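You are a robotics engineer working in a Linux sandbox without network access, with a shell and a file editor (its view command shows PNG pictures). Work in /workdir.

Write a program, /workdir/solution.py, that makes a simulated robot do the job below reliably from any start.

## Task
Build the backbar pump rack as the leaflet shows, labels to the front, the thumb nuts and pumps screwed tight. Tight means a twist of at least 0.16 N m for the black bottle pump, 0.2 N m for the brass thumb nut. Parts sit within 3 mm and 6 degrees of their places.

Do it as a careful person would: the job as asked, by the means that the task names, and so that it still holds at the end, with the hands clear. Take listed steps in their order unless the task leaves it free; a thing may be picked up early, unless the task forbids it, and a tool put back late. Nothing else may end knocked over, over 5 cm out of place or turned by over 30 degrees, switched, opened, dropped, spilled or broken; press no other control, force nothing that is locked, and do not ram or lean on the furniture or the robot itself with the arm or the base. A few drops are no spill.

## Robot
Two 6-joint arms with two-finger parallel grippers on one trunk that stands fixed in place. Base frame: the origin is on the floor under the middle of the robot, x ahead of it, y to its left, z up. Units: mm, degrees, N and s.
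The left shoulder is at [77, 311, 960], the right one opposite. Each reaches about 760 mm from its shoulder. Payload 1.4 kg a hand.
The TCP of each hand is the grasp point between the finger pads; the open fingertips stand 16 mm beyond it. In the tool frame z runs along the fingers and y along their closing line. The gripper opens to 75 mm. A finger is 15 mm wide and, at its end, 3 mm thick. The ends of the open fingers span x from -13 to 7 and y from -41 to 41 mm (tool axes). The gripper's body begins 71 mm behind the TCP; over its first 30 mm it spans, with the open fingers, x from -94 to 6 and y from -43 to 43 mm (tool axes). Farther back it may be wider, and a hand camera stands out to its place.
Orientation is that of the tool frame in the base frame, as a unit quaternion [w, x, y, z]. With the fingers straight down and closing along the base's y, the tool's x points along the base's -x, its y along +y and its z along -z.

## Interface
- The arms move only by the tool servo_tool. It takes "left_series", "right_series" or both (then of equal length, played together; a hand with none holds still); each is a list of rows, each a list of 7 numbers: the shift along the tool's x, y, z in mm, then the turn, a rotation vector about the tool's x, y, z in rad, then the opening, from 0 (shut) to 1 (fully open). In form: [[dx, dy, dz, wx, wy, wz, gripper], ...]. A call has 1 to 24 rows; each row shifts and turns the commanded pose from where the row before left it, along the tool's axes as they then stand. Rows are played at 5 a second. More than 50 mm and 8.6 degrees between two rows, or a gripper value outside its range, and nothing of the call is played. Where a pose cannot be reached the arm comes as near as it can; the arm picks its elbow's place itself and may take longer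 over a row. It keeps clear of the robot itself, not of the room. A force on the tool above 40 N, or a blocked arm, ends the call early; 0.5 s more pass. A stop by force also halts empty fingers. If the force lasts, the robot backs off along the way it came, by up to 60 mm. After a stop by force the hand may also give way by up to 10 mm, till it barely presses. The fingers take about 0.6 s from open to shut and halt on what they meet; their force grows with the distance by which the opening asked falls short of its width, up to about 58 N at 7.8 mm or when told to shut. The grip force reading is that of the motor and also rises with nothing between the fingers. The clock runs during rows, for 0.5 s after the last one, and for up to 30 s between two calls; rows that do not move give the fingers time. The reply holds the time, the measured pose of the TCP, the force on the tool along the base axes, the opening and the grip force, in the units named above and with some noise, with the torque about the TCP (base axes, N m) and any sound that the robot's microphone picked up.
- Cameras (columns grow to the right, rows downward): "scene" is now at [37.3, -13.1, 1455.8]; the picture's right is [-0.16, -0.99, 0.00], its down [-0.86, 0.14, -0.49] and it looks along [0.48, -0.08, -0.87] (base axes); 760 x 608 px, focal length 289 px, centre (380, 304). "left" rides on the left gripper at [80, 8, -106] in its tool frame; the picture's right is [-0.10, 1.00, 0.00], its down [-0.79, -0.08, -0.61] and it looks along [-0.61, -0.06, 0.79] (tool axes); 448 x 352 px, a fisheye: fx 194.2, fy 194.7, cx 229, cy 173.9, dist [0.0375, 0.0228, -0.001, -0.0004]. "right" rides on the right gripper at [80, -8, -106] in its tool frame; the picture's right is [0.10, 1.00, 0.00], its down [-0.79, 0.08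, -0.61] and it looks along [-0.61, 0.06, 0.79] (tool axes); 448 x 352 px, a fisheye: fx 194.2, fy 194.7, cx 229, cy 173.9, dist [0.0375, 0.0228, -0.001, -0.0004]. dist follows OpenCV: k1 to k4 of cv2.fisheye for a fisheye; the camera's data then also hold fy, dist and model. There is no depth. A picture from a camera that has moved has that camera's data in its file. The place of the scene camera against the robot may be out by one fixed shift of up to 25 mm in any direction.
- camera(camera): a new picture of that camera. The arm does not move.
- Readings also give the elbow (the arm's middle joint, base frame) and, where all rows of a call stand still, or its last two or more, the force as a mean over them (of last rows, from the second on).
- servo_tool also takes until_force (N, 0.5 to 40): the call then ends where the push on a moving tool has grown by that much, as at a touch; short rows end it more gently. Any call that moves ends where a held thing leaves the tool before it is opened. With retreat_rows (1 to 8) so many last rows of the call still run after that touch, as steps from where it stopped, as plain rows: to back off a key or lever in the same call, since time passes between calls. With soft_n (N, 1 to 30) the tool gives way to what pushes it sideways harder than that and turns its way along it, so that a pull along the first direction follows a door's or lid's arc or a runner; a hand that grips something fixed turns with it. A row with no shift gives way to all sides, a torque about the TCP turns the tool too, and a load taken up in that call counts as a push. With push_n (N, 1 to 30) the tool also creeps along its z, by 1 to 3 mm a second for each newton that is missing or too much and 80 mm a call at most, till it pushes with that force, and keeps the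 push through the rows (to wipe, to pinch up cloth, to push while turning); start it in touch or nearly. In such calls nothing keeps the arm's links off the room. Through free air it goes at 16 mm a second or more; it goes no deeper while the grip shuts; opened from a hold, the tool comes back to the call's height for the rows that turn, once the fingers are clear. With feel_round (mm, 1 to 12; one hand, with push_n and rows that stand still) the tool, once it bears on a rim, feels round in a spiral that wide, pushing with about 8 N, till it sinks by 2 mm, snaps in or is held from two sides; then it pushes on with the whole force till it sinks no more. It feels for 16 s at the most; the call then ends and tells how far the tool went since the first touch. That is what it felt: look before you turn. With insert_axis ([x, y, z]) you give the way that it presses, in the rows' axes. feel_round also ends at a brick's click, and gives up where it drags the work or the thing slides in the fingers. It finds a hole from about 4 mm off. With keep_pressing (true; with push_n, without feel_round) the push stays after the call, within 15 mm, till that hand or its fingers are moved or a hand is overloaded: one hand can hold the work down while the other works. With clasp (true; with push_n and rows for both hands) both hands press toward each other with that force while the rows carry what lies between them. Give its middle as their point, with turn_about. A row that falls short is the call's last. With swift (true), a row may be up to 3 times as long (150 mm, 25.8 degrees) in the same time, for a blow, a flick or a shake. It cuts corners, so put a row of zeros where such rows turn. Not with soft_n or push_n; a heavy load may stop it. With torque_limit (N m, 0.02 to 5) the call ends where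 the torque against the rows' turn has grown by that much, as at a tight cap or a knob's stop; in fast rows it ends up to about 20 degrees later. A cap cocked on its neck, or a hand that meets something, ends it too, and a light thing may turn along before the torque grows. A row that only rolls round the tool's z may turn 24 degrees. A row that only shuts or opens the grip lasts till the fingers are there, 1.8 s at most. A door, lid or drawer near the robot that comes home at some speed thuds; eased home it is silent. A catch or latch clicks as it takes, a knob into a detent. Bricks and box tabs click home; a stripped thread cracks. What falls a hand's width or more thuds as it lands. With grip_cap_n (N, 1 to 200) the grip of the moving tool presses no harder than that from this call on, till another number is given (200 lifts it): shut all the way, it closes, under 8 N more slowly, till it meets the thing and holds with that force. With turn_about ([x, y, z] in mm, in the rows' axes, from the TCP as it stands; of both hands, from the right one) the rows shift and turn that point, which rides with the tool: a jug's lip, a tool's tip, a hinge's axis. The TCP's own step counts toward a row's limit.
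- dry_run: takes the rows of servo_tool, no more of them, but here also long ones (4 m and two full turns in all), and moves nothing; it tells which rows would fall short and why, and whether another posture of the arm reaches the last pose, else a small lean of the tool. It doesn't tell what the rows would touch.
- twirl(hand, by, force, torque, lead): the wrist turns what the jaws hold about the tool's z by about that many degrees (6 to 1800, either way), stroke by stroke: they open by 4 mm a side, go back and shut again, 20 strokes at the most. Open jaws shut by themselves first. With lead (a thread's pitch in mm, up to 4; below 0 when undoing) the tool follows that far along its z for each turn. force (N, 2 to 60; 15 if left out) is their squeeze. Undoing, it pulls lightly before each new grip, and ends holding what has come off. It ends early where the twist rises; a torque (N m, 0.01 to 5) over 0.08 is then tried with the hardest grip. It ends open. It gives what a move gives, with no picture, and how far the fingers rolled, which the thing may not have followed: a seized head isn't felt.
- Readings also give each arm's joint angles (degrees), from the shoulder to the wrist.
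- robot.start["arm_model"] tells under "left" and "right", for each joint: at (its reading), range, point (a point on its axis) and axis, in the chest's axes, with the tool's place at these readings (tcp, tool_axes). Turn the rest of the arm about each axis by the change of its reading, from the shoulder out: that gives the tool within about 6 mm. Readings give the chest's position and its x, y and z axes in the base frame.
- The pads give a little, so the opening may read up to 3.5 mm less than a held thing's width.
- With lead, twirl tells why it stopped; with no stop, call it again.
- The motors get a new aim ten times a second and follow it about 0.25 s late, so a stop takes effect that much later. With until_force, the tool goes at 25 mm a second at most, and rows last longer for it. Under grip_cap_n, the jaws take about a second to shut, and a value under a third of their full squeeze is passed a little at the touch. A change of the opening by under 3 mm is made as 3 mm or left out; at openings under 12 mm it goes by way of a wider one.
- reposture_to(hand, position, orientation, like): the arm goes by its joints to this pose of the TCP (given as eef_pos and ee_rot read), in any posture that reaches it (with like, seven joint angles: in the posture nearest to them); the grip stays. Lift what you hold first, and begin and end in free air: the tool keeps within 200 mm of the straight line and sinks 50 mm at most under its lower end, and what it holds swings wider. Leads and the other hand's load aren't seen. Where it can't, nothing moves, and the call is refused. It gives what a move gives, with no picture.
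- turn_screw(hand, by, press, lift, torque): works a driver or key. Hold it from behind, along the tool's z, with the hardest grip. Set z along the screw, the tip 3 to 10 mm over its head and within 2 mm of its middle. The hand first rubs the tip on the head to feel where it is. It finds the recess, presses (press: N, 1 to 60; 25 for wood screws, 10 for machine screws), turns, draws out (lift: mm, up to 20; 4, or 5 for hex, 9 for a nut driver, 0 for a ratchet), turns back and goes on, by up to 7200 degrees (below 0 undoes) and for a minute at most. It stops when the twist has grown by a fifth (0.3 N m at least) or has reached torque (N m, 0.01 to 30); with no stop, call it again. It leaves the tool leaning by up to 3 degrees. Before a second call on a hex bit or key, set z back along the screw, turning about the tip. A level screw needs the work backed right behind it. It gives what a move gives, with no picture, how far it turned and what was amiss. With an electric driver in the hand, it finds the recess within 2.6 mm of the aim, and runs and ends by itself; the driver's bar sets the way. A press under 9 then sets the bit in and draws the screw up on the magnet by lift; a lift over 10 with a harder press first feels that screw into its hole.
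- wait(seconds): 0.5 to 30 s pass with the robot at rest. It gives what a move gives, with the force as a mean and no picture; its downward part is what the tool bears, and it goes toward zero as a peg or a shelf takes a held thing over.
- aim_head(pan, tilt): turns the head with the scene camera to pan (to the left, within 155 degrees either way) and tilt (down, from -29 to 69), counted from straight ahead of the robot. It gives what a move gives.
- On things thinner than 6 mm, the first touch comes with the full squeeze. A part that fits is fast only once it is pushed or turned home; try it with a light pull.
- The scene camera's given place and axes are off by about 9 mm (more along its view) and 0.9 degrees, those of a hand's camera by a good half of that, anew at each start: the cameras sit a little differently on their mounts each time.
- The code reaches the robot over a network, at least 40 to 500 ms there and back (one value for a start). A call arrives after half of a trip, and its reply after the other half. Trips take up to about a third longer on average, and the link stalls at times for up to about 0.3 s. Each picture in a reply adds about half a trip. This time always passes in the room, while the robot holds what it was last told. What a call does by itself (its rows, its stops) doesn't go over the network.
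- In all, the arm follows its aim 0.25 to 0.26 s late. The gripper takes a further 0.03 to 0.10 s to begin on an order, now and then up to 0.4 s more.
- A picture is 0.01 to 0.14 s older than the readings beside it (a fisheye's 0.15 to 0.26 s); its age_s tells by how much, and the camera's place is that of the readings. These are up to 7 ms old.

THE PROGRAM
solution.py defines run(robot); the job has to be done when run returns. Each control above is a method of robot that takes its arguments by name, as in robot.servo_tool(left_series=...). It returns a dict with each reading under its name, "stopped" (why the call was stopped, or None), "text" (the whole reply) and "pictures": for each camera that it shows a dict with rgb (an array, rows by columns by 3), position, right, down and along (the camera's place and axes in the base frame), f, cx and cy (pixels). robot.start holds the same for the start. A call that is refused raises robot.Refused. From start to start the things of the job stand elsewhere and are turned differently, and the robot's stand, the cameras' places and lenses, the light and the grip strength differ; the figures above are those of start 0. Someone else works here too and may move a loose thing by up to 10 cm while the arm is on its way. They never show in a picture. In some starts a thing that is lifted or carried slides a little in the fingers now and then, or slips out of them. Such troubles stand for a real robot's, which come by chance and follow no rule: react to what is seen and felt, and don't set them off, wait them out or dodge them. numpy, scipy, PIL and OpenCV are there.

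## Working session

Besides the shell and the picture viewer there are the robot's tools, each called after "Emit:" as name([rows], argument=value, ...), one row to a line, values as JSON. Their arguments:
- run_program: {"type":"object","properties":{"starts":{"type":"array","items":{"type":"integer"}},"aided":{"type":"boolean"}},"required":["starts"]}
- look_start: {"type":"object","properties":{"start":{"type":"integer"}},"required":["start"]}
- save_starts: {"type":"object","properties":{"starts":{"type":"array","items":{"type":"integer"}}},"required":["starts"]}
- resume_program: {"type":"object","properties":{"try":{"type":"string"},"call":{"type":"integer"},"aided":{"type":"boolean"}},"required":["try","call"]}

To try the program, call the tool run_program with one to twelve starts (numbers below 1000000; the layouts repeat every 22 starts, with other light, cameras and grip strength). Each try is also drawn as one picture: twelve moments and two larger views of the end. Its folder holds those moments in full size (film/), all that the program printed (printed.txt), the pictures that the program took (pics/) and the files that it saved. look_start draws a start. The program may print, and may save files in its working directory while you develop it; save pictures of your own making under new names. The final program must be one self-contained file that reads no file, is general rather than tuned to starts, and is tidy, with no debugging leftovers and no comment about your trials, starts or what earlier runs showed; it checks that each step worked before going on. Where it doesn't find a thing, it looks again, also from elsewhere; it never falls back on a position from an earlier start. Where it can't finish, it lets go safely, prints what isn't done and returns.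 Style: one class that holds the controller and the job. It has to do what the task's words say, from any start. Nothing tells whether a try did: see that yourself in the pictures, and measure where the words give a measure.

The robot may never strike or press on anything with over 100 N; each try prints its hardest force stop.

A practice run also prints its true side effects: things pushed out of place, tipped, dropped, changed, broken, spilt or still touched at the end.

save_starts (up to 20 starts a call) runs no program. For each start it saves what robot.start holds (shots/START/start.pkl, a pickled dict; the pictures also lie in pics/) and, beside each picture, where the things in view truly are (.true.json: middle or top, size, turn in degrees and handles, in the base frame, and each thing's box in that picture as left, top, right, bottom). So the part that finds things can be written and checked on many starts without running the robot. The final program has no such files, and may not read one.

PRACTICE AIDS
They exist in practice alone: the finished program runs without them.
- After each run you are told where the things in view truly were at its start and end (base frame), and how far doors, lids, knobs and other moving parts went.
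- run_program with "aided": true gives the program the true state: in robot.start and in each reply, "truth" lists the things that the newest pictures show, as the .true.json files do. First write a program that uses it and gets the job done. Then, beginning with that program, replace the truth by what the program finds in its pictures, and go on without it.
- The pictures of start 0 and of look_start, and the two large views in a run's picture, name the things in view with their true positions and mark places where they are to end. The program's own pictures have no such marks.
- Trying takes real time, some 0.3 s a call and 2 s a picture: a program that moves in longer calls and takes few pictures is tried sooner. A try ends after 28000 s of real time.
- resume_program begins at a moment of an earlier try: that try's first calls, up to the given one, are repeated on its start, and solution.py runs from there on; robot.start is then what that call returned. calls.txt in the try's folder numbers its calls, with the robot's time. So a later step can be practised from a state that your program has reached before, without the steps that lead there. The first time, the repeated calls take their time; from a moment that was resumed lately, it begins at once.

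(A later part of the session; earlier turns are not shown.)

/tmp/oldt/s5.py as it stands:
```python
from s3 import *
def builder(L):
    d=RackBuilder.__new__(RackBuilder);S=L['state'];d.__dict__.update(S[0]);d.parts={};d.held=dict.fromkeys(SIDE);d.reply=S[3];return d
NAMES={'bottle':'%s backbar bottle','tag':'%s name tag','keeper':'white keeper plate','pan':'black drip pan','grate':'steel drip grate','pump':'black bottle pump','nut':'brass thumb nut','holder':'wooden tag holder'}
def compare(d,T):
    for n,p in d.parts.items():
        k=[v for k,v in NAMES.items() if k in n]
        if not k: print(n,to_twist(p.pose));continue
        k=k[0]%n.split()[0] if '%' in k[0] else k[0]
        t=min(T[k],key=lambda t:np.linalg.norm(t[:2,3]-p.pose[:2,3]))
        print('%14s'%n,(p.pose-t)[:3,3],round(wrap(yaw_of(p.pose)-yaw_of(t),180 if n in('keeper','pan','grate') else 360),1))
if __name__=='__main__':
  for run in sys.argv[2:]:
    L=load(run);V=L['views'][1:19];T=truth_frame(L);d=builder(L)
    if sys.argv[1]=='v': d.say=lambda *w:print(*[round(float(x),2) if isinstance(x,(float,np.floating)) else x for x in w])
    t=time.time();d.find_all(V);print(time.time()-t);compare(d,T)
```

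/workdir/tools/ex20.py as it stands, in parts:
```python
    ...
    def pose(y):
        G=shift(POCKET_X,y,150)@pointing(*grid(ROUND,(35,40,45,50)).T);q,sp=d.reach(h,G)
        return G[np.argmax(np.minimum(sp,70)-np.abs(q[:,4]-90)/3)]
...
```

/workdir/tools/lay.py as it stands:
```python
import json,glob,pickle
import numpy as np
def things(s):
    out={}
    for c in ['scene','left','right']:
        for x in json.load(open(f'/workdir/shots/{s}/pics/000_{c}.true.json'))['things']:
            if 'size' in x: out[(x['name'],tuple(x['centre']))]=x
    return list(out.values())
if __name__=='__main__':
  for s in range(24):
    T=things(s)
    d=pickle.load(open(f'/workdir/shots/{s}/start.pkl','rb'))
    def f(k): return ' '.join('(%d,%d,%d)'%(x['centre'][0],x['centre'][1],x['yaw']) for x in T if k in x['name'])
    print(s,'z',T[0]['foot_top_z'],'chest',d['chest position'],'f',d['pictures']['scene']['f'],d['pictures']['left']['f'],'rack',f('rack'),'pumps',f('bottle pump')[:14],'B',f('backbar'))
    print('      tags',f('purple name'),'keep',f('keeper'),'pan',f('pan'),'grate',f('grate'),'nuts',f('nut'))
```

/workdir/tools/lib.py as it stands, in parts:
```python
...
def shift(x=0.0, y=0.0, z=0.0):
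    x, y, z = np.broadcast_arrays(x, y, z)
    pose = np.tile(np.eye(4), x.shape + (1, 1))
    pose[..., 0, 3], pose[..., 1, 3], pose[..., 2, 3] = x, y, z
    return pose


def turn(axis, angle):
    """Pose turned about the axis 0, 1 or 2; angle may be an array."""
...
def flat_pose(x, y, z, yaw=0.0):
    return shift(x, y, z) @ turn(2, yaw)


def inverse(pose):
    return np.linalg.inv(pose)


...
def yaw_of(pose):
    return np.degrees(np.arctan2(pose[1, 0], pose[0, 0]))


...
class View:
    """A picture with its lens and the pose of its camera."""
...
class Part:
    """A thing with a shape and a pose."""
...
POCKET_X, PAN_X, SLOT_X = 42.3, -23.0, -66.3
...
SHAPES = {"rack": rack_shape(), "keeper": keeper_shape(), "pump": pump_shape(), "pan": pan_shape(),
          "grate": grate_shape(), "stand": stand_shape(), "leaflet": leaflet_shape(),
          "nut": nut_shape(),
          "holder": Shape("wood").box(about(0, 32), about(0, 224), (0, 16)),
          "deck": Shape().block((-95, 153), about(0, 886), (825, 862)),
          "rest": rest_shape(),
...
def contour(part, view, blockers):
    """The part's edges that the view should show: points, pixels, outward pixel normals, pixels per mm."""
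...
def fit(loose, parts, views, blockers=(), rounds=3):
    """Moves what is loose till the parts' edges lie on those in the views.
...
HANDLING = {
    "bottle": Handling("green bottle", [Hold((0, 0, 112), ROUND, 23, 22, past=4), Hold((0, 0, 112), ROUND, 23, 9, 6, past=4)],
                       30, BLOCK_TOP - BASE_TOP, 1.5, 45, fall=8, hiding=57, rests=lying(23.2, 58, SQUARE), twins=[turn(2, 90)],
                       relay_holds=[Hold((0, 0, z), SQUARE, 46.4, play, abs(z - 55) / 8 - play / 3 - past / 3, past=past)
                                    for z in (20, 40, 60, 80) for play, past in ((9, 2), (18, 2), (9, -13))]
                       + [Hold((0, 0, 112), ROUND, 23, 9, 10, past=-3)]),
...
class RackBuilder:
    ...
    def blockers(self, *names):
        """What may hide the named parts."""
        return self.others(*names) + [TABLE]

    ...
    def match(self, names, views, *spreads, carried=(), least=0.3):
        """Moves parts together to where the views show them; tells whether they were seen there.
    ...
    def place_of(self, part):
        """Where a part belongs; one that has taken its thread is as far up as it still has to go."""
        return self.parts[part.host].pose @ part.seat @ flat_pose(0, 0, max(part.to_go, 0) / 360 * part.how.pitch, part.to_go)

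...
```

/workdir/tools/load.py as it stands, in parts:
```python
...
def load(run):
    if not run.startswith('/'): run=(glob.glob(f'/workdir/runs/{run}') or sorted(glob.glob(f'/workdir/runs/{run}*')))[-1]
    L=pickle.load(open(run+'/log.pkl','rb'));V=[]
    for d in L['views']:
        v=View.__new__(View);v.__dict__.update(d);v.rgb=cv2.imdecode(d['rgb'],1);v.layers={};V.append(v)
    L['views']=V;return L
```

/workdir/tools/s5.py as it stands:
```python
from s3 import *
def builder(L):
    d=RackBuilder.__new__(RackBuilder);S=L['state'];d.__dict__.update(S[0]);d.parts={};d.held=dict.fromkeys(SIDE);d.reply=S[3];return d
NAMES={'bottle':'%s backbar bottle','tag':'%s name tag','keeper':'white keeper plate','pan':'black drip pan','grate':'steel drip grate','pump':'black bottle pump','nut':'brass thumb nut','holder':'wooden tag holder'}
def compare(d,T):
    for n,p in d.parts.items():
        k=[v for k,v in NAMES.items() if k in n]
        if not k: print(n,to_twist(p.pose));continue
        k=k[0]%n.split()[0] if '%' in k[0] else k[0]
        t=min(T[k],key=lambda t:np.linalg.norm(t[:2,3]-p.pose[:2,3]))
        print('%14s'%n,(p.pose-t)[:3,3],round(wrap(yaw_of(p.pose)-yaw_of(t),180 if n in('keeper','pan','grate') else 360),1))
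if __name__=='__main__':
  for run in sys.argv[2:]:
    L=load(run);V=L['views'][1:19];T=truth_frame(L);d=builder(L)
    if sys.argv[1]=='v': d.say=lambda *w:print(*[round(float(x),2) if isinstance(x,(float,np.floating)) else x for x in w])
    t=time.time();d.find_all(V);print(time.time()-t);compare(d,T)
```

```bash
cd /workdir && cat tools/devmix.py | head -120; for d in runs/042_*; do echo $d; grep -E "^[0-9]+ [0-9]+ DONE.* (pan|grate) |DONE.* (pan|grate) " $d/log.txt | cut -c1-200; done
```

```text
import pickle, time, traceback, os, glob
np.set_printoptions(precision=2, suppress=True, linewidth=170)
class Spy:
    """dev only: records every call"""
    def __init__(s, robot):
        s.r=robot; s.start=robot.start; s.Refused=robot.Refused; s.n=0; s.calls=[]; s.truth=robot.start.get('truth'); s.t=0
    def __getattr__(s, name):
        def f(**kw):
            r=getattr(s.r,name)(**kw); s.n+=1
            if r.get('truth'): s.truth=r['truth']
            s.t=r.get('time_s',s.t)
            s.calls.append((s.n,name,kw,{k:v for k,v in r.items() if k not in('pictures','text','truth')}))
            extra=[l[:200] for l in r['text'].split('\n') if name!='camera' and l.strip() and not l.startswith(('time_s','left_','right_','chest','head pan')) and 'joints allow' not in l]
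            if r.get('stopped') or extra: log('   [call',s.n,'stopped:',r.get('stopped'),extra,']')
            return r
        return f
LOG=[None];T0=time.time()
def log(*a):
    if LOG[0] is None: LOG[0]=open('log.txt','w')
    print(*[x.round(2) if isinstance(x,np.ndarray) else round(float(x),2) if isinstance(x,(float,np.floating)) else x for x in a],file=LOG[0],flush=True)
def slim(v):
    return {k:(cv2.imencode('.png',x)[1] if k=='rgb' else copy.deepcopy(x)) for k,x in v.__dict__.items()}
def fat(d):
    v=View.__new__(View);v.__dict__.update(d);v.rgb=cv2.imdecode(d['rgb'],1);return v
class Dev(RackBuilder):
    def __init__(s, robot):
        s.views=[]; s.marks={}; s.drives=[]; s.live=[]; spy=Spy(robot)
        if 'left' not in (spy.start.get('pictures') or {}) or 'right' not in spy.start['pictures']:
            old=pickle.load(open('/workdir/shots/0/start.pkl','rb'));spy.start={**old,**spy.start,'pictures':old['pictures']}
        super().__init__(spy)
    def look(s, *a, **k):
        v=super().look(*a, **k); s.note(v); return v
    def note(s,v):
        v.call=s.robot.n; v.truth=s.robot.truth; s.views.append(slim(v)); s.live.append(v) if not s.parts else None
    def note_drive(s,hand,path,run,side,free):
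        s.drives.append((s.robot.n,hand,s.read_joints(hand),s.trailing(hand),run,side,free,s.friction[hand].edges.copy(),np.array(path),s.joints(hand),s.held[hand] and s.held[hand].name))
    def say(s,*w): log('%d %.0f'%(s.robot.n,s.robot.t),*w)
    def mark(s,name,/,**k):
        s.marks[name]=(s.robot.n,s.getstate(),k);log('MARK',name,'call',s.robot.n)
    def restore(s,run,name):
        L=pickle.load(open(f'/workdir/runs/{run}/log.pkl','rb'));n,S,k=L['marks'][name];s.setstate(S);s.robot.n=n;return k
    def true(s,name):
        return [t for t in s.robot.truth if name in t['name']]
    PEEK=False
    def truly(s,name):
        if not (s.robot.truth and s.PEEK): return ''
        h=next((h for h in SIDE if s.held[h]),None) or max(SIDE,key=lambda h:np.abs(s.joints(h)-PARKED).max())
        s.look(h);return s.tru(name)
    MID={'nut':(0,0,6.3),'pump':(-5.6,0,-27),'bottle':(0,0,61.3),'keeper':(0,0,2.3),'pan':(0,0,7.8),'grate':(0,0,12.3),'tag':(0,0,18),'rack':(0,0,61)}
    def pick(s,name,pose):
        w=name.split();key={'nut':'thumb nut','pump':'bottle pump','keeper':'keeper','rack':'pump rack','pan':'drip pan'}.get(w[0],w[0]);kind=w[-1]
        T=[t for t in s.true(key) if kind.isdigit() or kind in t['name']]
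        at=apply(inverse(s.base['left']),pose[:3,3])
        return min(T,key=lambda t:np.linalg.norm(t['centre']-at)) if T else None
    def where(s,name):
        h=next((h for h in SIDE if s.held[h] and s.held[h].name==name),None)
        return s.carried(h) if h else s.parts[name].pose
    def tru(s,name):
        if not s.robot.truth: return ''
        t=s.pick(name,s.where(name));return t and '<%d %d %d y%d t%d>'%(*t['centre'],t['yaw'],t['tilt'])
    def judge(s,hand):
        """true minus estimated place of the held part against the rack"""
        if not (s.robot.truth and s.held[hand]): return
        n=s.held[hand].name;t=s.pick(n,s.carried(hand));r=s.pick('rack',s.parts['rack'].pose)
        if not(t and r): return
        R=flat_pose(*(r['centre']-61*Z),r['yaw']+90);e=inverse(s.parts['rack'].pose)@s.carried(hand)
        log('   ERR',n,(apply(inverse(R),t['centre'])-apply(e,s.MID[kind_of(n)])).round(1),'tilt',t['tilt'],round(lean_of(e),1),'az',round(wrap(yaw_of(s.tool(hand))+180)),'rack',r['centre'],r['yaw'])
    def inspect(s,name,views):
        ok=super().inspect(name,views);p=s.parts[name].pose
        log('INSPECT',name,ok,'at',apply(p,s.MID[kind_of(name)]).round(),'base',apply(inverse(s.base['left'])@p,s.MID[kind_of(name)]).round(),'lean',round(lean_of(p)),s.robot.truth and s.tru(name))
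        return ok
    def save(s):
        pickle.dump(dict(views=[slim(v) for v in s.live]+s.views[len(s.live):],drives=s.drives,calls=s.robot.calls,state=s.getstate(),marks=s.marks),open('log.pkl','wb'))
    def getstate(s):
        st={k:x for k,x in s.__dict__.items() if k not in('robot','reply','views','live','drives','marks','parts','held','trials','first') and not callable(x)}
        st['tried']=[tuple(p) for p in s.tried]
        st['friction']={h:f.__dict__ for h,f in s.friction.items()}
        enc=lambda p:p and {**p.__dict__,'how':None,'shape':next(k for k,x in SHAPES.items() if x is p.shape)}
        return copy.deepcopy((st,{k:enc(p) for k,p in s.parts.items()},{k:enc(p) for k,p in s.held.items()},{k:x for k,x in s.reply.items() if k not in('pictures','text')}))
    def setstate(s,S):
        def dec(d):
            if not d: return None
            p=Part.__new__(Part);p.__dict__.update(d);p.shape=SHAPES[d['shape']];p.how=next((HANDLING[k] for k in HANDLING if k in p.name),None);return p
        s.built=['rack'];fr=s.friction;s.__dict__.update(S[0]);[fr[h].__dict__.update(f) for h,f in S[0].get('friction',{}).items()];s.friction=fr;s.tried=[Plan(*p) for p in S[0].get('tried',[]) if len(p)==len(Plan._fields)];s.parts={k:dec(d) for k,d in S[1].items() if k!='table'};s.held={k:dec(d) for k,d in S[2].items()};s.reply=S[3]
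import resource,re
def START():
    import json
    T=json.load(open('/workdir/tools/starts.json'));k=min(T,key=lambda k:np.linalg.norm(np.subtract(T[k],FIRST[0])))
    return int(k) if np.linalg.norm(np.subtract(T[k],FIRST[0]))<2 else -1
FIRST=[None]
def run(robot):
    FIRST[0]=robot.start['left_eef_pos']
    d=Dev(robot)
    try: job(d)
    finally: d.save(); log('cpu',time.process_time(),'robot',d.robot.t,'calls',d.robot.n,'rss',resource.getrusage(0).ru_maxrss//1000,'wall',time.time()-T0)
runs/042_start67
DONE 1837 pan [ 0.31  0.63  1.47 -0.22  0.03  0.02] <450 -34 756 y89 t0> <472 -35 801 y-91 t0>
DONE 1897 grate [ 0.09 -0.81  1.05  0.1  -0.13 -0.19] <450 -36 764 y88 t0> <449 -34 756 y89 t0>
runs/042_start69
DONE 1626 pan [ 0.04  0.55 -0.53  0.67  0.05  0.2 ] <501 15 756 y-90 t0> <523 15 801 y-90 t0>
DONE 1683 grate [-0.02  1.29  1.73 -0.2  -0.19 -0.16] <502 17 764 y89 t0> <501 16 756 y-90 t0>
runs/042_start71
DONE 1954 pan [ 0.04  1.15 -0.14  0.06  0.35  0.27] <551 -34 756 y90 t0> <572 -35 801 y-91 t0>
DONE 2004 grate [ 0.28  0.07  1.83  0.21  0.27 -0.14] <552 -34 764 y-90 t0> <551 -34 756 y90 t0>
runs/042_start73
DONE 1880 pan [ 0.57  0.23 -0.52 -0.15  0.44  0.01] <551 65 756 y90 t0> <573 65 801 y-90 t0>
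DONE 1945 grate [ 0.29  1.19  1.8   0.01 -0.12  0.04] <552 66 764 y89 t0> <551 65 756 y89 t0>
runs/042_start76
DONE 1976 pan [-0.38  0.1   1.07  0.08 -0.09  0.12] <501 -84 756 y-90 t0> <523 -85 801 y-90 t0>
DONE 2157 grate [ 0.69  0.44  1.9  -0.44  0.54 -0.11] <502 -84 764 y-91 t0> <501 -84 756 y-91 t0>
runs/042_start77
DONE 1818 pan [ 0.65  0.9  -0.52  0.55  0.22 -0.  ] <502 16 756 y89 t0> <523 15 801 y-91 t0>
DONE 1877 grate [ 0.25  1.22  1.88 -0.61  0.24 -0.32] <502 17 764 y90 t0> <500 16 756 y90 t0>
runs/042_start78
DONE 1436 pan [-0.46  0.56  0.13  0.38  0.04  0.04] <449 64 756 y89 t0> <471 64 801 y-91 t0>
DONE 1501 grate [ 0.38  0.26  1.83 -0.5   0.63  0.12] <449 64 764 y90 t0> <448 64 756 y90 t0>
runs/042_start79
DONE 1719 pan [-0.34  1.19 -0.06  0.16  0.19  0.05] <500 16 756 y-91 t0> <522 15 801 y-91 t0>
DONE 1777 grate [ 0.04 -0.17  1.61 -0.22  0.16  0.04] <501 15 764 y-90 t0> <500 16 756 y-90 t0>
runs/042_start81
DONE 1704 pan [ 0.58  0.49 -0.37  0.35  0.27  0.12] <451 65 756 y90 t0> <473 65 801 y-90 t0>
DONE 1762 grate [ 0.29 -1.36  1.78 -0.34  0.14  0.16] <452 63 764 y-90 t0> <451 65 756 y90 t0>
runs/042_start83
DONE 1629 pan [-0.06  0.71 -0.73  0.6   0.08  0.33] <501 -35 756 y90 t0> <523 -35 801 y-90 t0>
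DONE 1684 grate [ 0.53  0.73  2.02 -0.4   0.21 -0.12] <503 -34 764 y89 t0> <502 -34 756 y89 t0>
runs/042_start84
DONE 2282 pan [-0.32  0.2  -0.51  0.38  0.01 -0.72] <472 -379 756 y44 t0> <487 -395 801 y-135 t0>
DONE 2344 grate [-0.12 -0.96  1.77 -0.27  0.1  -0.32] <472 -382 764 y-135 t0> <472 -379 756 y45 t0>
runs/042_start85
DONE 1896 pan [-0.52  0.25 -0.57  0.3   0.   -0.36] <501 116 756 y90 t0> <523 115 801 y-90 t0>
DONE 1952 grate [ 0.43  0.43  1.86 -0.38  0.49 -0.05] <502 117 764 y89 t0> <502 116 756 y90 t0>
```

```bash
cd /workdir && awk '/=== STEP 10/{f=1} /=== STEP 11/{f=0} f' runs/042_start85/log.txt | cut -c1-170; cat tools/load.py tools/mock.py tools/ed.py; ls runs/045_start108/pics | sort -n | tail -70 | tr '\n' ' '
```

```text
=== STEP 10 ['grate']
MARK step 10 call 854
854 1896 plan grate right [ 5.08  8.46 41.03 41.5 ] -45.13 45.0 12.4
857 1904 match grate 1 [0.84] 73.49 [-0.72  0.84  0.27  0.01 -0.01 -0.03]
857 1904 match grate 1 [0.84] 73.46 [-0.03 -0.04  0.09  0.   -0.    0.  ]
859 1907 match grate 1 [0.82] 64.31 [ 1.47 -0.1   0.07 -0.01 -0.   -0.29]
859 1907 match grate 2 [0.82] 135.09 [-0.53  0.04 -0.04 -0.01 -0.    0.14]
861 1912 match grate 1 [0.69] 59.09 [-1.32 -0.24 -0.13  0.01  0.    0.22]
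861 1912 match grate 3 [0.77] 193.21 [ 0.82  0.22 -0.18 -0.   -0.   -0.  ]
864 1918 match grate 3 [0.7] 173.03 [ 0.16  0.52 -0.18 -0.   -0.01 -0.04]
864 1918   settle 0 12.37 [ 4.98  1.15  0.    0.59 -1.4  -0.19] [ 0.    0.    0.   -1.57  0.16  0.  ]
865 1920   settle 1 15.81 [-0.49  0.49  0.    0.56 -0.16 -0.03] [ 0.  0.  0.  0. -0. -0.]
865 1920   settle 0 15.81 [ -6.48  -1.6  -15.81  -0.06   1.75  -0.05] [ 0.    1.95  0.    0.   -0.32 -0.88]
866 1922   settle 1 0.7 [-0.03  0.6  -0.7   0.94 -0.64 -0.87] [ 0.  0.  0.  0. -0.  0.]
867 1924 closed 12.0 41.1
869 1925 in hand grate 0.53 [-0.37 -0.49  1.73  0.7   0.43 -0.68] 12.0
869 1925 colour 0.65
872 1933 in hand grate 0.36 [0.02 0.07 1.47 0.44 0.47 0.39] 11.7
872 1933 in hand grate 0.41 [-1.59 -0.18  1.08  0.97  0.86 -0.3 ] 11.7
872 1933 colour 0.79
872 1933 match rack 1 [0.69 0.19 0.48 0.54 0.58 0.   0.25 0.59 0.   0.36 0.85] 353.62 [-0.32  0.33 -0.02  0.04 -0.06 -0.04]
872 1933 match pan 1 [0.85] 19.5 [-0.03  0.13  0.05  0.08  0.01 -0.01]
   ERR grate [2.4 1.7 0.9] tilt 0 1.0 az 39 rack [523.0, 115.0, 801.0] -90.0
873 1935   settle 0 5.02 [ 4.74  6.24  0.    1.22 -1.43  0.06] [ 0.    0.    0.   -2.35 -0.28  0.22]
874 1937   settle 1 10.39 [ 0.9  -0.25  0.   -0.29 -0.52 -0.35] [ 0.  0.  0. -0.  0.  0.]
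875 1937 in hand grate 0.44 [-0.26 -0.27  1.6   0.59  0.85  0.51] 11.7
875 1937 colour 0.92
875 1937 match rack 1 [0.7  0.07 0.39 0.54 0.75 0.   0.42 0.59 0.   0.71 0.83] 348.43 [ 0.22 -0.38 -0.59  0.01 -0.    0.17]
875 1937 match pan 1 [0.79] 19.01 [ 0.02  0.04  0.06  0.06  0.   -0.07]
   ERR grate [2.5 1.3 0.4] tilt 2 1.5 az 38 rack [523.0, 115.0, 801.0] -90.0
875 1937   settle 0 10.94 [ 1.23 -1.18  0.   -0.39 -0.18 -0.34] [0.   0.   0.   0.   0.51 0.  ]
876 1940   settle 1 10.0 [ 0.95  1.03  0.    0.04 -0.16  0.15] [ 0.    0.    0.   -0.44  0.    0.  ]
877 1942   settle 2 9.63 [ 1.26  1.33  0.    0.11 -0.23  0.15] [ 0.    0.    0.   -0.57  0.    0.  ]
878 1943   settle 3 10.36 [-0.41 -0.33  0.   -0.42  0.29  0.15] [ 0.  0.  0.  0.  0. -0.]
879 1946 touched 0 [-0.4  0. ] 0.63 [-2.91 -0.41 -5.13] [-0.18  0.94 -0.68 -0.67 -0.07  0.08]
880 1947 lowered [-0.86 -1.39  2.5  -0.08  0.01 -0.01] [ 0.07  1.05 -0.7  -1.82 -0.19 -0.34]
881 1949 lowered [ 0.18 -0.23  2.33  0.13 -0.17  0.02] [ 0.    1.29 -0.78 -1.71 -0.34 -0.23]
881 1949 entered 0 [ -0.02  -0.31 -11.27]
885 1952 match rack 1 [0.75 0.52 0.51 0.44 0.7  0.   0.31 0.6  0.   0.61 0.81 0.27] 488.88 [-0.29 -0.19 -0.06  0.03 -0.09  0.04]
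885 1952 match pan 1 [0.84] 38.01 [ 0.4   0.49  0.06  0.01 -0.01 -0.32]
885 1952 match grate 1 [0.71] 60.44 [ 0.43  0.43  1.86 -0.38  0.49 -0.05]
885 1952 print 0.0
DONE 1952 grate [ 0.43  0.43  1.86 -0.38  0.49 -0.05] <502 117 764 y89 t0> <502 116 756 y90 t0>
import pickle,glob,sys
from lib import *
np.set_printoptions(precision=2,suppress=True,linewidth=170)
def load(run):
    if not run.startswith('/'): run=(glob.glob(f'/workdir/runs/{run}') or sorted(glob.glob(f'/workdir/runs/{run}*')))[-1]
    L=pickle.load(open(run+'/log.pkl','rb'));V=[]
    for d in L['views']:
        v=View.__new__(View);v.__dict__.update(d);v.rgb=cv2.imdecode(d['rgb'],1);v.layers={};V.append(v)
    L['views']=V;return L
"""offline smoke test: ideal arms with a friction band, vision stubbed, random faults"""
from p1 import *
import lib,traceback
START=pickle.load(open('/workdir/shots/0/start.pkl','rb'))
class Fake:
    class Refused(Exception): pass
    def __init__(s,rng):
        s.start=START;s.rng=rng;s.t=0;s.n=0
        s.q={h:np.delete(START[f'{h}_joint angles'],2).astype(float) for h in SIDE};s.aim={h:forward(h,s.q[h]) for h in SIDE};s.gap=dict.fromkeys(SIDE,75.);s.stuck=False
    def reply(s,stopped=None):
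        r=dict(text='',stopped=stopped,time_s=s.t);s.n+=1
        for h in SIDE:
            P=forward(h,s.q[h]);r.update({f'{h}_eef_pos':P[:3,3],f'{h}_ee_rot':Rotation.from_matrix(P[:3,:3]).as_quat(scalar_first=True),f'{h}_opening':s.gap[h],f'{h}_joint angles':np.insert(s.q[h],2,0),f'{h}_finger_force':0,f'{h}_ft_force':np.zeros(3),f'{h}_wrist_torque':np.zeros(3)})
        return r
    def camera(s,camera): s.t+=.4;return dict(pictures=START['pictures'])
    def reposture_to(s,hand,position,orientation):
        P=shift(*position);P[:3,:3]=Rotation.from_quat(orientation,scalar_first=True).as_matrix();s.aim[hand]=P;s.t+=1;return s.reply()
    def servo_tool(s,**k):
        h='left' if 'left_series' in k else 'right';rows=k[h+'_series'];assert 0<len(rows)<=24;d=s.d
        fn=[f.name for f in traceback.extract_stack()];s.t+=.2*len(rows)+.7
        for r in rows:
            assert np.linalg.norm(r[:3])<=50*(3 if k.get('swift') else 1) and 0<=r[6]<=1
            s.aim[h]=s.aim[h]@from_twist(np.r_[r[:3],np.degrees(r[3:6])]);c=solve_arm(h,s.aim[h])[0]
            hold='take_thread' in fn and fn[-6]=='move_part' and s.n%5
            if not hold: s.q[h]=np.clip(s.q[h],c-FRICTION[1],c-FRICTION[0])
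            if r[6]>0: s.gap[h]=75*r[6]
            elif not d.held[h]: s.gap[h]=(d.tried[-1].width or HANDLING[kind_of(d.built[-1])].widths[0]) if s.rng.random()>FAULT else 0
        if 'torque_limit' in k and d.parts[d.built[-1]].to_go<20: return s.reply('stopped by torque')
        if d.held[h] and s.rng.random()<FAULT/10: s.gap[h]=0;return s.reply('held thing left the tool')
        return s.reply()
FAULT=float(sys.argv[1])
class M(RackBuilder):
    def say(s,*w):
        if w[0] in VERB: print(s.robot.n,round(s.robot.t),*[np.round(x,1) if isinstance(x,(float,np.ndarray)) else x for x in w],flush=True)
    def tru(s,n): return ''
    def survey(s):
        d,F=layout(s.L);s.base=d.base;s.parts=d.parts;s.mark_area()
        for h in SIDE: s.swing(h,PARKED);s.resync(h)
    def identify(s,name,views): return s.robot.rng.random()>FAULT
    def sightings(s,name,views,near): yield s.__dict__.get('old',{}).get(name,near)
    def take(s,plan): s.__dict__.setdefault('old',{})[plan.name]=s.parts[plan.name].pose;super().take(plan)
    def find(s,name,*a,**k):
        if s.robot.rng.random()<.3: raise Trouble('nf')
    def build(s,*a): super().build(*a);print('built',s.built[-1],round(s.robot.t),s.robot.n,flush=True)
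lib.print_shown=lambda *a:0;lib.colour_shown=lambda *a:0
VERB=sys.argv[2].split(',')
for L in map(int,sys.argv[3:]):
    rng=np.random.default_rng(L)
    def fit(loose,parts,views,*a,**k):
        x=0.1 if rng.random()<FAULT else .8;return np.full(len(parts),x),np.full(len(parts),50)
    lib.fit=fit
    R=Fake(rng);d=R.d=M(R);d.L=L;d.run()
def sub(f,a,b,n=1):
    f='/workdir/'+f;s=open(f).read();assert s.count(a)>=1,(f,a);assert n==0 or s.count(a)==n,(f,a,s.count(a));open(f,'w').write(s.replace(a,b))
def cut(f,a,b,new):
    f='/workdir/'+f;s=open(f).read();i=s.index(a);j=s.index(b,i) if b else len(s);open(f,'w').write(s[:i]+new+s[j:])
G,CAM,SH,FI,GR,C,SU,H,J=('src/'+n+'.py' for n in '10_geometry 20_camera 30_shapes 40_fitting 45_grips 50_control 60_survey 70_handling 80_job'.split())
1532_right.json 1532_right.png 1535_right.json 1535_right.png 1538_right.json 1538_right.png 1548_right.json 1548_right.png 1551_right.json 1551_right.png 1553_right.json 1553_right.png 1556_right.json 1556_right.png 1562_right.json 1562_right.png 1565_right.json 1565_right.png 1568_right.json 1568_right.png 1579_right.json 1579_right.png 1583_left.json 1583_left.png 1585_left.json 1585_left.png 1587_left.json 1587_left.png 1590_left.json 1590_left.png 1595_left.json 1595_left.png 1597_left.json 1597_left.png 1600_left.json 1600_left.png 1609_left.json 1609_left.png 1611_left.json 1611_left.png 1614_left.json 1614_left.png 1616_left.json 1616_left.png 1619_left.json 1619_left.png 1624_left.json 1624_left.png 1626_left.json 1626_left.png 1631_left.json 1631_left.png 1640_left.json 1640_left.png 1642_left.json 1642_left.png 1644_left.json 1644_left.png 1646_left.json 1646_left.png 1649_left.json 1649_left.png 1654_left.json 1654_left.png 1656_left.json 1656_left.png 1659_left.json 1659_left.png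 1668_left.json 1668_left.png 
```

```bash
cd /workdir; for r in 045 042 043 044; do for d in runs/${r}_*; do echo "$d $(stat -c %y $d/solution.py | cut -c12-19) $(stat -c %y $(ls $d/pics/*.png | head -1) | cut -c12-19) $(stat -c %y $d/calls.txt | cut -c12-19) $(tail -1 $d/calls.txt) $(tail -1 $d/log.txt 2>/dev/null)"; done; done; sed -n 965,1000p solution.py; cat tools/p1.py | head -40; grep -n "RUN_UP =\|^PAD\|^TILTS\|^ROUND\|^ALL_TILTS" solution.py
```

```text
runs/045_start100 10:15:03 00:00:00 00:00:00 900 2052.8 s servo_tool 
runs/045_start101 10:16:45 00:00:00 00:00:00 1062 2012.7 s servo_tool 
runs/045_start102 10:15:56 00:00:00 00:00:00 1031 2226.2 s servo_tool 
runs/045_start103 10:16:48 00:00:00 00:00:00 929 1935.1 s servo_tool 
runs/045_start104 10:15:03 00:00:00 00:00:00 835 1648.1 s servo_tool 
runs/045_start105 10:15:04 00:00:00 00:00:00 935 1952.1 s servo_tool 
runs/045_start106 10:16:42 00:00:00 00:00:00 982 1959.5 s servo_tool 
runs/045_start107 10:15:03 00:00:00 00:00:00 1045 2065.4 s servo_tool 
runs/045_start108 10:15:50 00:00:00 00:00:00 1600 3038.9 s servo_tool 
runs/045_start109 10:15:56 00:00:00 00:00:00 999 2141.2 s servo_tool 
runs/045_start110 10:16:48 00:00:00 00:00:00 1261 2581.2 s servo_tool 
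runs/045_start111 10:15:56 00:00:00 00:00:00 830 1749.0 s servo_tool 
runs/042_start67 08:11:05 00:00:00 00:00:00 914 2106.5 s servo_tool cpu 116.77 robot 2106.5 calls 914 rss 266 wall 3564.23
runs/042_start69 08:12:04 00:00:00 00:00:00 948 1871.3 s servo_tool cpu 107.45 robot 1871.3 calls 948 rss 249 wall 3265.05
runs/042_start71 08:09:59 00:00:00 00:00:00 1069 2164.7 s servo_tool cpu 149.16 robot 2164.7 calls 1069 rss 432 wall 3869.58
runs/042_start73 08:10:00 00:00:00 00:00:00 1183 2280.3 s servo_tool cpu 121.36 robot 2280.3 calls 1183 rss 332 wall 3986.79
runs/042_start76 08:10:58 00:00:00 00:00:00 1022 2450.2 s servo_tool cpu 123.02 robot 2450.2 calls 1022 rss 308 wall 3984.7
runs/042_start77 08:12:04 00:00:00 00:00:00 988 2094.2 s servo_tool cpu 131.31 robot 2094.2 calls 988 rss 381 wall 3530.7
runs/042_start78 08:09:58 00:00:00 00:00:00 826 1675.9 s servo_tool cpu 102.59 robot 1675.9 calls 826 rss 244 wall 3070.79
runs/042_start79 08:09:59 00:00:00 00:00:00 956 2019.3 s servo_tool cpu 106.75 robot 2019.3 calls 956 rss 261 wall 3626.75
runs/042_start81 08:12:03 00:00:00 00:00:00 921 2024.5 s servo_tool cpu 116.49 robot 2024.5 calls 921 rss 264 wall 3399.85
runs/042_start83 08:12:01 00:00:00 00:00:00 914 1874.7 s servo_tool cpu 117.52 robot 1874.7 calls 914 rss 292 wall 3288.52
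runs/042_start84 08:10:56 00:00:00 00:00:00 1104 2493.0 s servo_tool cpu 236.8 robot 2493.0 calls 1104 rss 454 wall 4002.88
runs/042_start85 08:11:05 00:00:00 00:00:00 983 2121.8 s servo_tool cpu 134.12 robot 2121.8 calls 983 rss 277 wall 3585.83
runs/043_start67 09:22:45 00:00:00 00:00:00 440 901.3 s servo_tool cpu 64.47 robot 901.3 calls 440 rss 188 wall 1461.09
runs/043_start69 09:23:21 00:00:00 00:00:00 534 901.2 s servo_tool cpu 66.65 robot 901.2 calls 534 rss 185 wall 1596.82
runs/043_start73 09:22:46 00:00:00 00:00:00 486 901.4 s servo_tool cpu 69.42 robot 901.4 calls 486 rss 200 wall 1548.65
runs/043_start78 09:22:47 00:00:00 00:00:00 502 901.2 s servo_tool cpu 69.18 robot 901.2 calls 502 rss 201 wall 1551.17
runs/043_start79 09:22:45 00:00:00 00:00:00 455 901.0 s servo_tool cpu 67.92 robot 901.0 calls 455 rss 188 wall 1554.7
runs/043_start83 09:23:21 00:00:00 00:00:00 486 900.3 s camera cpu 69.9 robot 900.2 calls 486 rss 194 wall 1529.78
runs/044_start69 09:54:07 00:00:00 00:00:00 247 489.4 s servo_tool cpu 56.26 robot 489.4 calls 247 rss 168 wall 782.62
runs/044_start73 09:54:07 00:00:00 00:00:00 231 476.8 s servo_tool cpu 53.44 robot 476.8 calls 231 rss 169 wall 749.72
runs/044_start78 09:54:07 00:00:00 00:00:00 301 561.7 s servo_tool cpu 55.95 robot 561.7 calls 301 rss 183 wall 918.31
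runs/044_start79 09:54:07 00:00:00 00:00:00 232 522.0 s servo_tool cpu 63.96 robot 522.0 calls 232 rss 236 wall 782.99
runs/044_start83 09:54:45 00:00:00 00:00:00 259 558.5 s servo_tool cpu 84.82 robot 558.5 calls 259 rss 269 wall 807.72
PAD = np.array([0, 0, 8.0])  # the middle of the fingers' pads; a tilted finger ends about 10 lower
TILTS, ALL_TILTS, ROUND = np.r_[-25, np.arange(15, 86, 5.0)], np.arange(-180, 180, 10.0), np.arange(-180, 180, 7.5)


# A point of a part for the middle of the pads, the azimuths of the tool, the part's width there, how much
# wider the fingers open, a penalty, by how much the whole hand leans about the part's y, and how far the
# pads go past the point.
Hold = collections.namedtuple("Hold", "point azimuths width play penalty lean past", defaults=(0, 0, 0))


class Handling:
    """The grips for a kind of part, and the heights by which it is taken and put.

    lift takes the part clear of where it lies, depth is the way from the mouth of its place to its seat, and
    slack its room in that mouth. over is the height of what else it passes above the mouth, tail how far it
    reaches below its origin, fall how far above its seat it may be let go, and aside how far it has to be
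    drawn back for the camera to see past it. short is by how much it is aimed short of its place, and
    slide how far it may slide in the fingers. With the tool tilted by more than hiding, the part hides the
    rack from the camera. A part with a thread has a torque, a pitch and so many turns.
    One that stands has to be upright before it is taken to its place; one that topples can't be left upright.
    relay is the handling by which it is left somewhere for a new grip, upright or in one of its other rests.
    twins are the turns that leave its outline as it is.
    """

    def __init__(self, shape, holds, lift, depth, slack, force, tilt=42, stands=True, over=0.0, tail=0.0,
                 topples=False, fall=4.0, aside=0.0, short=0.4, slide=7.0, hiding=90, torque=None, pitch=0, turns=0,
                 relay_holds=(), rests=(), twins=()):
        self.shape, self.lift, self.depth, self.slack, self.force, self.stands = SHAPES[shape], lift, depth, slack, force, stands
        self.over, self.tail, self.fall, self.aside, self.short, self.slide = over, tail, fall, aside, short, slide
        self.torque, self.pitch, self.turns, self.topples = torque, pitch, turns, topples
        self.rests, self.twins = np.array([np.eye(4), *rests]), np.array([np.eye(4), *twins])
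        relay = self.relay = copy.copy(self)
        relay.depth, relay.over, relay.slack, relay.fall, relay.torque = 0, 0, 2, 7, None
        self.set_grips(holds, TILTS, ((TILTS - tilt) / 17) ** 2 + 4 * (TILTS > hiding))
        relay.set_grips([hold._replace(azimuths=[a for a in hold.azimuths if a % 15 == 0]) for hold in (*holds, *relay_holds)],
                        ALL_TILTS, np.minimum(((ALL_TILTS - tilt) / 17) ** 2, 4))
from s5 import *
from lay import things
def layout(s):
    T=things(s);P=sorted([t for t in T if 'bottle pump' in t['name']],key=lambda t:t['centre'][0])
    F=flat_pose(*P[1]['centre'][:2],740,P[0]['yaw']+90)@shift(15.5+5.6,-283.5)
    d=RackBuilder.__new__(RackBuilder);d.base={h:inverse(F) for h in SIDE};d.zeros={h:np.zeros(6) for h in SIDE};d.held=dict.fromkeys(SIDE)
    d.parts={'rack':Part('rack',SHAPES['rack'],np.eye(4)),'leaflet':Part('leaflet',SHAPES['leaflet'],shift(135)),'stand':Part('stand',SHAPES['stand'],shift(-12.5,283.5))}
    cnt={};d.parts['deck']=Part('deck',SHAPES['deck'],inverse(F))
    for t in T:
        p=inverse(F)@flat_pose(*t['centre'][:2],740,t['yaw']+90);n=t['name'];w=n.split()
        if 'backbar' in n: k,z=w[0]+' bottle',0
        elif 'name tag' in n: k,z=w[0]+' tag',5
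        elif 'keeper' in n: k,z='keeper',14
        elif 'pump' in n and 'bottle' in n: k,z='pump',103;p=p@shift(5.6)
        elif w[-1] in('pan','grate','nut','holder'): k,z=w[-1],0
        else: continue
        name=k
        if k in('pump','nut'): cnt[k]=cnt.get(k,0)+1;name=f'{k} {cnt[k]}'
        d.parts[name]=Part(name,SHAPES[k],p@shift(z=z))
    d.parts['rest']=Part('rest',SHAPES['rest'],d.parts['keeper'].pose@shift(z=-14))
    return d,F
def steps():
    two=lambda *p:[shift(*p),shift(*p)@turn(2,180)]
    ys=(72,0,-72)
    return ([(f'{c} bottle',two(42,y,BASE_TOP)) for c,y in zip(COLOURS,ys)]+[('keeper',two(42,0,POST_TOP))]
      +[(f'nut {k+1}',list(shift(42,y,POST_TOP+PLATE)@turn(2,np.arange(0,360,30)))) for k,y in enumerate((123,-123))]
      +[(f'pump {k+1}',list(shift(42,y,115)@turn(2,np.arange(0,360,30)))) for k,y in enumerate(ys)]
      +[('pan',two(PAN_X,0,BASE_TOP)),('grate',two(PAN_X,0,BASE_TOP+2))]+[(f'{c} tag',[shift(SLOT_X,y,BASE_TOP)]) for c,y in zip(COLOURS,ys)])
if __name__=='__main__':
  for s in map(int,sys.argv[1:]):
    d,F=layout(s);out=[];t=time.time()
    for name,goals in steps():
        if name not in d.parts: out.append('?');continue
        try:
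            h,g,w,goal=d.plan(name,goals);P=goal@g
            out.append('%s%d/%d(%d,%d)'%(h[0],round(np.degrees(np.arctan2(P[1,2],P[0,2]))),round(180-lean_of(P)),d.report[1],d.report[2])+('y%d'%P[1,3] if name in('keeper','pan') else '')+('w%d'%w if name in ('pan','green tag') else ''))
        except Trouble: out.append('--'+name);goal=goals[0]
        d.parts[name].pose=goal
    print(s,int(F[0,3]),' '.join(out),round(time.time()-t),flush=True)
111:RUN_UP = np.array([0.4, 0.9, 0.9, 0.9, 0.9, 0.9])  # the way that it needs to end one move like another
965:PAD = np.array([0, 0, 8.0])  # the middle of the fingers' pads; a tilted finger ends about 10 lower
966:TILTS, ALL_TILTS, ROUND = np.r_[-25, np.arange(15, 86, 5.0)], np.arange(-180, 180, 10.0), np.arange(-180, 180, 7.5)
```

```bash
cd /workdir && cat > tools/gr1.py <<'E'
from load import *
import lib,copy,sys
def dec(d):
    p=Part.__new__(Part);p.__dict__.update(d);p.shape=SHAPES[d['shape']];p.how=next((HANDLING[k] for k in HANDLING if k in p.name),None);return p
class B(RackBuilder):
    def __init__(s): pass
    def say(s,*w): pass
for st in sys.argv[1:]:
    L=pickle.load(open(f'/workdir/runs/042_start{st}/log.pkl','rb'))
    n,S,_=L['marks']['step 11'];V=[]
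    for d in L['views']:
        if d['call']>=n-1 and len(V)<11:
            v=View.__new__(View);v.__dict__.update(d);v.rgb=cv2.imdecode(d['rgb'],1);V.append(v)
    b=B();b.parts={k:dec(d) for k,d in S[1].items()};b.built=S[0]['built']
    T={t['name']:t for t in V[0].truth}
    R=turn(2,T['white keeper plate']['yaw'] if 0 else (-45 if int(st)%22==18 else 0))[:3,:3]
    tru=R.T@(np.array(T['steel drip grate']['centre'])-T['black drip pan']['centre'])
    rack,pan,gr=(b.parts[k] for k in('rack','pan','grate'))
    keep={k:p.pose.copy() for k,p in b.parts.items()};out=[];good=[]
    for i,v in enumerate(V):
        if i and i not in (1,2,3,9,10): continue
        for k in keep: b.parts[k].pose=keep[k].copy()
        pan.pose=b.place_of(pan);gr.pose=b.place_of(gr)@shift(z=1.6)
        if len(contour(gr,v,b.blockers())[0])<40: continue
        ok=b.match(b.built,[v],(1.2,1.2,.6,.12,.12,.4),least=.4)
        r=[]
        for p in (pan,gr):
            z=inverse(rack.pose)@p.pose; p.pose=rack.pose@flat_pose(*z[:2,3],6.9 if p is pan else 10.5,yaw_of(z))
            sh,c=fit([([p],shift(*p.pose[:3,3]),(1.5,2,.05,.05,.05,.7))],[p],[v],b.blockers(p.name))
            r+=[(inverse(rack.pose)@p.pose)[:2,3]-[PAN_X,0],sh[0]]
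        e=inverse(rack.pose)@v.pose;d=np.array([PAN_X,0,20])-e[:3,3]
        print(st,i,ok,'az %4d el %2d'%(np.degrees(np.arctan2(d[1],d[0])),np.degrees(np.arctan2(-d[2],np.hypot(*d[:2])))),'pan',r[0],round(r[1],2),'grate',r[2],round(r[3],2),'rel',r[2]-r[0],'true',tru[:2].round(1),flush=True)
E
cd tools && (timeout 100 python3 gr1.py 67 69 71 73 76 77 > /tmp/a1.txt 2>&1 & timeout 100 python3 gr1.py 78 79 81 83 84 85 > /tmp/a2.txt 2>&1; wait); cat /tmp/a1.txt /tmp/a2.txt
```

```text
67 0 True az   28 el 24 pan [-0.65  0.26] 0.8 grate [ 0.21 -0.46] 0.65 rel [ 0.86 -0.71] true [ 1. -2.]
67 1 True az  -39 el 45 pan [-1.9  -1.31] 0.63 grate [ 0.14 -0.29] 0.82 rel [2.04 1.02] true [ 1. -2.]
67 2 True az    9 el 43 pan [-1.24 -0.09] 0.81 grate [ 0.39 -0.25] 0.88 rel [ 1.63 -0.16] true [ 1. -2.]
67 3 True az  -53 el 37 pan [-0.45 -0.61] 0.71 grate [ 0.28 -0.3 ] 0.93 rel [0.73 0.31] true [ 1. -2.]
67 9 True az   22 el 46 pan [-1.42  0.59] 0.72 grate [-0.19 -0.34] 0.85 rel [ 1.23 -0.93] true [ 1. -2.]
67 10 True az  -22 el 40 pan [-0.25  0.01] 0.78 grate [-0.05 -0.39] 0.77 rel [ 0.2 -0.4] true [ 1. -2.]
69 0 True az   25 el 23 pan [-0.42  0.16] 0.84 grate [0.14 1.5 ] 0.82 rel [0.56 1.34] true [1. 1.]
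69 1 True az   -3 el 44 pan [0.17 0.48] 0.84 grate [0.75 1.16] 0.88 rel [0.58 0.68] true [1. 1.]
69 2 True az   25 el 38 pan [0.1  0.11] 0.82 grate [0.64 1.81] 0.89 rel [0.54 1.7 ] true [1. 1.]
69 3 True az  -39 el  7 pan [0.59 0.35] 0.69 grate [-0.57  0.56] 0.77 rel [-1.16  0.21] true [1. 1.]
69 9 True az   32 el 45 pan [-2.56  0.67] 0.66 grate [0.74 1.55] 0.78 rel [3.3  0.88] true [1. 1.]
69 10 True az   -3 el 41 pan [-0.1   0.56] 0.73 grate [1.06 1.75] 0.8 rel [1.16 1.19] true [1. 1.]
71 0 True az  -13 el 24 pan [0.34 1.23] 0.78 grate [0.94 1.16] 0.76 rel [ 0.6  -0.07] true [1. 0.]
71 1 True az  -28 el 44 pan [-2.07 -0.54] 0.74 grate [2.05 1.  ] 0.86 rel [4.12 1.54] true [1. 0.]
71 2 True az   12 el 35 pan [1.92 0.35] 0.88 grate [1.6  0.78] 0.91 rel [-0.32  0.42] true [1. 0.]
71 3 True az  -46 el 41 pan [-4.28 -0.2 ] 0.66 grate [2.01 0.84] 0.84 rel [6.29 1.04] true [1. 0.]
71 9 True az   19 el 40 pan [0.61 0.21] 0.79 grate [1.26 1.  ] 0.79 rel [0.65 0.79] true [1. 0.]
71 10 True az  -14 el 39 pan [0.26 0.3 ] 0.81 grate [1.96 0.39] 0.75 rel [1.71 0.09] true [1. 0.]
73 0 True az   24 el 24 pan [-0.01 -0.64] 0.86 grate [1.51 1.03] 0.78 rel [1.52 1.68] true [1. 1.]
73 1 True az  -13 el 45 pan [-1.19 -0.15] 0.78 grate [1.75 1.26] 0.91 rel [2.94 1.41] true [1. 1.]
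73 2 True az   23 el 36 pan [ 1.21 -0.49] 0.82 grate [1.53 1.22] 0.95 rel [0.33 1.71] true [1. 1.]
73 3 True az  -34 el 43 pan [-3.31 -1.73] 0.68 grate [2.01 1.13] 0.84 rel [5.33 2.86] true [1. 1.]
73 9 True az   33 el 40 pan [-0.79  0.03] 0.51 grate [1.04 1.01] 0.83 rel [1.83 0.98] true [1. 1.]
73 10 True az   33 el 32 pan [ 1.81 -0.01] 0.78 grate [0.77 0.91] 0.69 rel [-1.04  0.92] true [1. 1.]
76 0 True az   39 el 19 pan [-0.34  0.24] 0.85 grate [1.76 0.81] 0.7 rel [2.1  0.57] true [1. 0.]
76 1 True az  -45 el 38 pan [-0.93 -0.52] 0.75 grate [1.48 0.86] 0.86 rel [2.41 1.39] true [1. 0.]
76 2 True az  -10 el 38 pan [0.   0.65] 0.9 grate [1.7  0.51] 0.88 rel [ 1.69 -0.14] true [1. 0.]
76 9 True az   -3 el 42 pan [0.84 0.26] 0.81 grate [1.31 0.79] 0.83 rel [0.47 0.53] true [1. 0.]
77 0 True az   47 el 16 pan [-0.28  2.08] 0.71 grate [1.   1.84] 0.65 rel [ 1.28 -0.23] true [2. 1.]
77 1 True az  -27 el 45 pan [-1.48 -0.11] 0.74 grate [1.47 2.04] 0.98 rel [2.95 2.14] true [2. 1.]
77 2 True az  -47 el 19 pan [-0.    0.77] 0.77 grate [0.52 2.43] 0.8 rel [0.52 1.66] true [2. 1.]
77 3 True az   20 el 39 pan [0.01 0.08] 0.77 grate [1.23 1.75] 0.87 rel [1.22 1.68] true [2. 1.]
77 9 True az   27 el 41 pan [-0.49  0.82] 0.6 grate [0.79 1.69] 0.85 rel [1.28 0.87] true [2. 1.]
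77 10 True az  -10 el 39 pan [0.41 1.26] 0.63 grate [0.93 2.03] 0.81 rel [0.53 0.78] true [2. 1.]
78 0 True az   25 el 24 pan [-0.49 -1.01] 0.81 grate [ 0.68 -0.37] 0.61 rel [1.18 0.64] true [1. 0.]
78 1 True az  -15 el 48 pan [-1.59 -0.42] 0.72 grate [ 0.52 -0.08] 0.85 rel [2.11 0.34] true [1. 0.]
78 2 True az   33 el 38 pan [-0.84 -0.53] 0.89 grate [ 0.6  -0.26] 0.97 rel [1.44 0.28] true [1. 0.]
78 3 True az  -48 el  9 pan [-0.8  -0.22] 0.72 grate [-0.57 -0.18] 0.8 rel [0.23 0.04] true [1. 0.]
78 9 True az   37 el 43 pan [-1.92  0.06] 0.54 grate [0.37 0.32] 0.79 rel [2.3  0.27] true [1. 0.]
78 10 True az    0 el 45 pan [-1.48  0.49] 0.78 grate [ 0.9  -0.44] 0.89 rel [ 2.38 -0.93] true [1. 0.]
79 0 True az   17 el 22 pan [-0.25  0.85] 0.94 grate [0.19 0.44] 0.72 rel [ 0.44 -0.42] true [ 1. -1.]
79 1 True az  -15 el 43 pan [-0.6  -0.06] 0.68 grate [ 0.94 -0.43] 0.94 rel [ 1.55 -0.37] true [ 1. -1.]
79 2 True az  -40 el 17 pan [0.33 0.31] 0.8 grate [-0.22  0.09] 0.83 rel [-0.54 -0.22] true [ 1. -1.]
79 3 True az   24 el 44 pan [-2.65  0.14] 0.76 grate [1.42 0.39] 0.9 rel [4.07 0.25] true [ 1. -1.]
79 9 True az   33 el 45 pan [-2.55  0.46] 0.68 grate [1.15 0.15] 0.96 rel [ 3.7  -0.31] true [ 1. -1.]
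79 10 True az  -16 el 41 pan [-0.29  0.38] 0.83 grate [ 1.11 -0.03] 0.77 rel [ 1.4  -0.41] true [ 1. -1.]
81 0 True az   34 el 22 pan [ 0.16 -0.05] 0.73 grate [ 1.31 -1.71] 0.63 rel [ 1.15 -1.67] true [ 1. -2.]
81 1 True az   -1 el 41 pan [0.66 0.65] 0.88 grate [ 1.39 -1.77] 0.8 rel [ 0.73 -2.42] true [ 1. -2.]
81 2 True az  -35 el 21 pan [ 0.38 -1.01] 0.93 grate [ 1.08 -1.41] 0.73 rel [ 0.7 -0.4] true [ 1. -2.]
81 9 True az   49 el 38 pan [-1.92 -0.02] 0.59 grate [ 1.54 -2.01] 0.72 rel [ 3.45 -1.99] true [ 1. -2.]
83 0 True az   33 el 25 pan [0.21 0.2 ] 0.79 grate [1.76 0.87] 0.66 rel [1.55 0.66] true [1. 0.]
83 1 True az  -36 el 42 pan [-1.85 -0.12] 0.57 grate [2.11 0.91] 0.84 rel [3.96 1.02] true [1. 0.]
83 2 True az   10 el 40 pan [0.26 0.6 ] 0.87 grate [2.11 0.86] 0.87 rel [1.85 0.26] true [1. 0.]
83 3 True az  -49 el 34 pan [ 1.06 -1.08] 0.6 grate [ 1.76 -0.53] 0.86 rel [0.7  0.55] true [1. 0.]
83 9 True az   19 el 45 pan [-1.    0.62] 0.52 grate [1.6  0.68] 0.88 rel [2.6  0.07] true [1. 0.]
83 10 True az  -21 el 39 pan [ 0.54 -0.16] 0.75 grate [1.97 1.06] 0.76 rel [1.42 1.21] true [1. 0.]
84 0 True az    4 el 20 pan [0.95 0.7 ] 0.82 grate [ 0.45 -0.98] 0.71 rel [-0.49 -1.68] true [ 2.1 -2.1]
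84 1 True az    5 el 44 pan [0.1  0.34] 0.59 grate [ 1.3  -1.39] 0.91 rel [ 1.21 -1.73] true [ 2.1 -2.1]
84 2 True az   35 el 19 pan [1.63 2.11] 0.6 grate [ 0.7  -1.96] 0.7 rel [-0.93 -4.07] true [ 2.1 -2.1]
84 3 True az  -31 el 35 pan [ 1.16 -2.5 ] 0.69 grate [ 1.45 -1.14] 0.91 rel [0.29 1.35] true [ 2.1 -2.1]
84 9 True az   20 el 40 pan [0.9  0.31] 0.53 grate [ 0.91 -1.36] 0.69 rel [ 0.   -1.67] true [ 2.1 -2.1]
84 10 True az   34 el 32 pan [2.06 0.79] 0.52 grate [ 1.62 -2.23] 0.9 rel [-0.44 -3.02] true [ 2.1 -2.1]
85 0 True az   40 el 23 pan [0.45 1.18] 0.84 grate [1.38 1.69] 0.7 rel [0.92 0.52] true [0. 1.]
85 1 True az  -17 el 43 pan [-0.42  0.45] 0.81 grate [1.12 1.6 ] 0.98 rel [1.54 1.15] true [0. 1.]
85 2 True az   22 el 37 pan [0.62 0.09] 0.89 grate [0.72 1.72] 0.83 rel [0.1  1.64] true [0. 1.]
85 3 True az  -30 el 38 pan [-0.2  -1.08] 0.82 grate [1.16 1.85] 0.84 rel [1.36 2.93] true [0. 1.]
85 9 True az    0 el 45 pan [0.56 0.59] 0.7 grate [1.   1.22] 0.91 rel [0.44 0.62] true [0. 1.]
85 10 True az  -10 el 41 pan [-0.16 -0.83] 0.78 grate [1.21 0.91] 0.88 rel [1.37 1.73] true [0. 1.]
```

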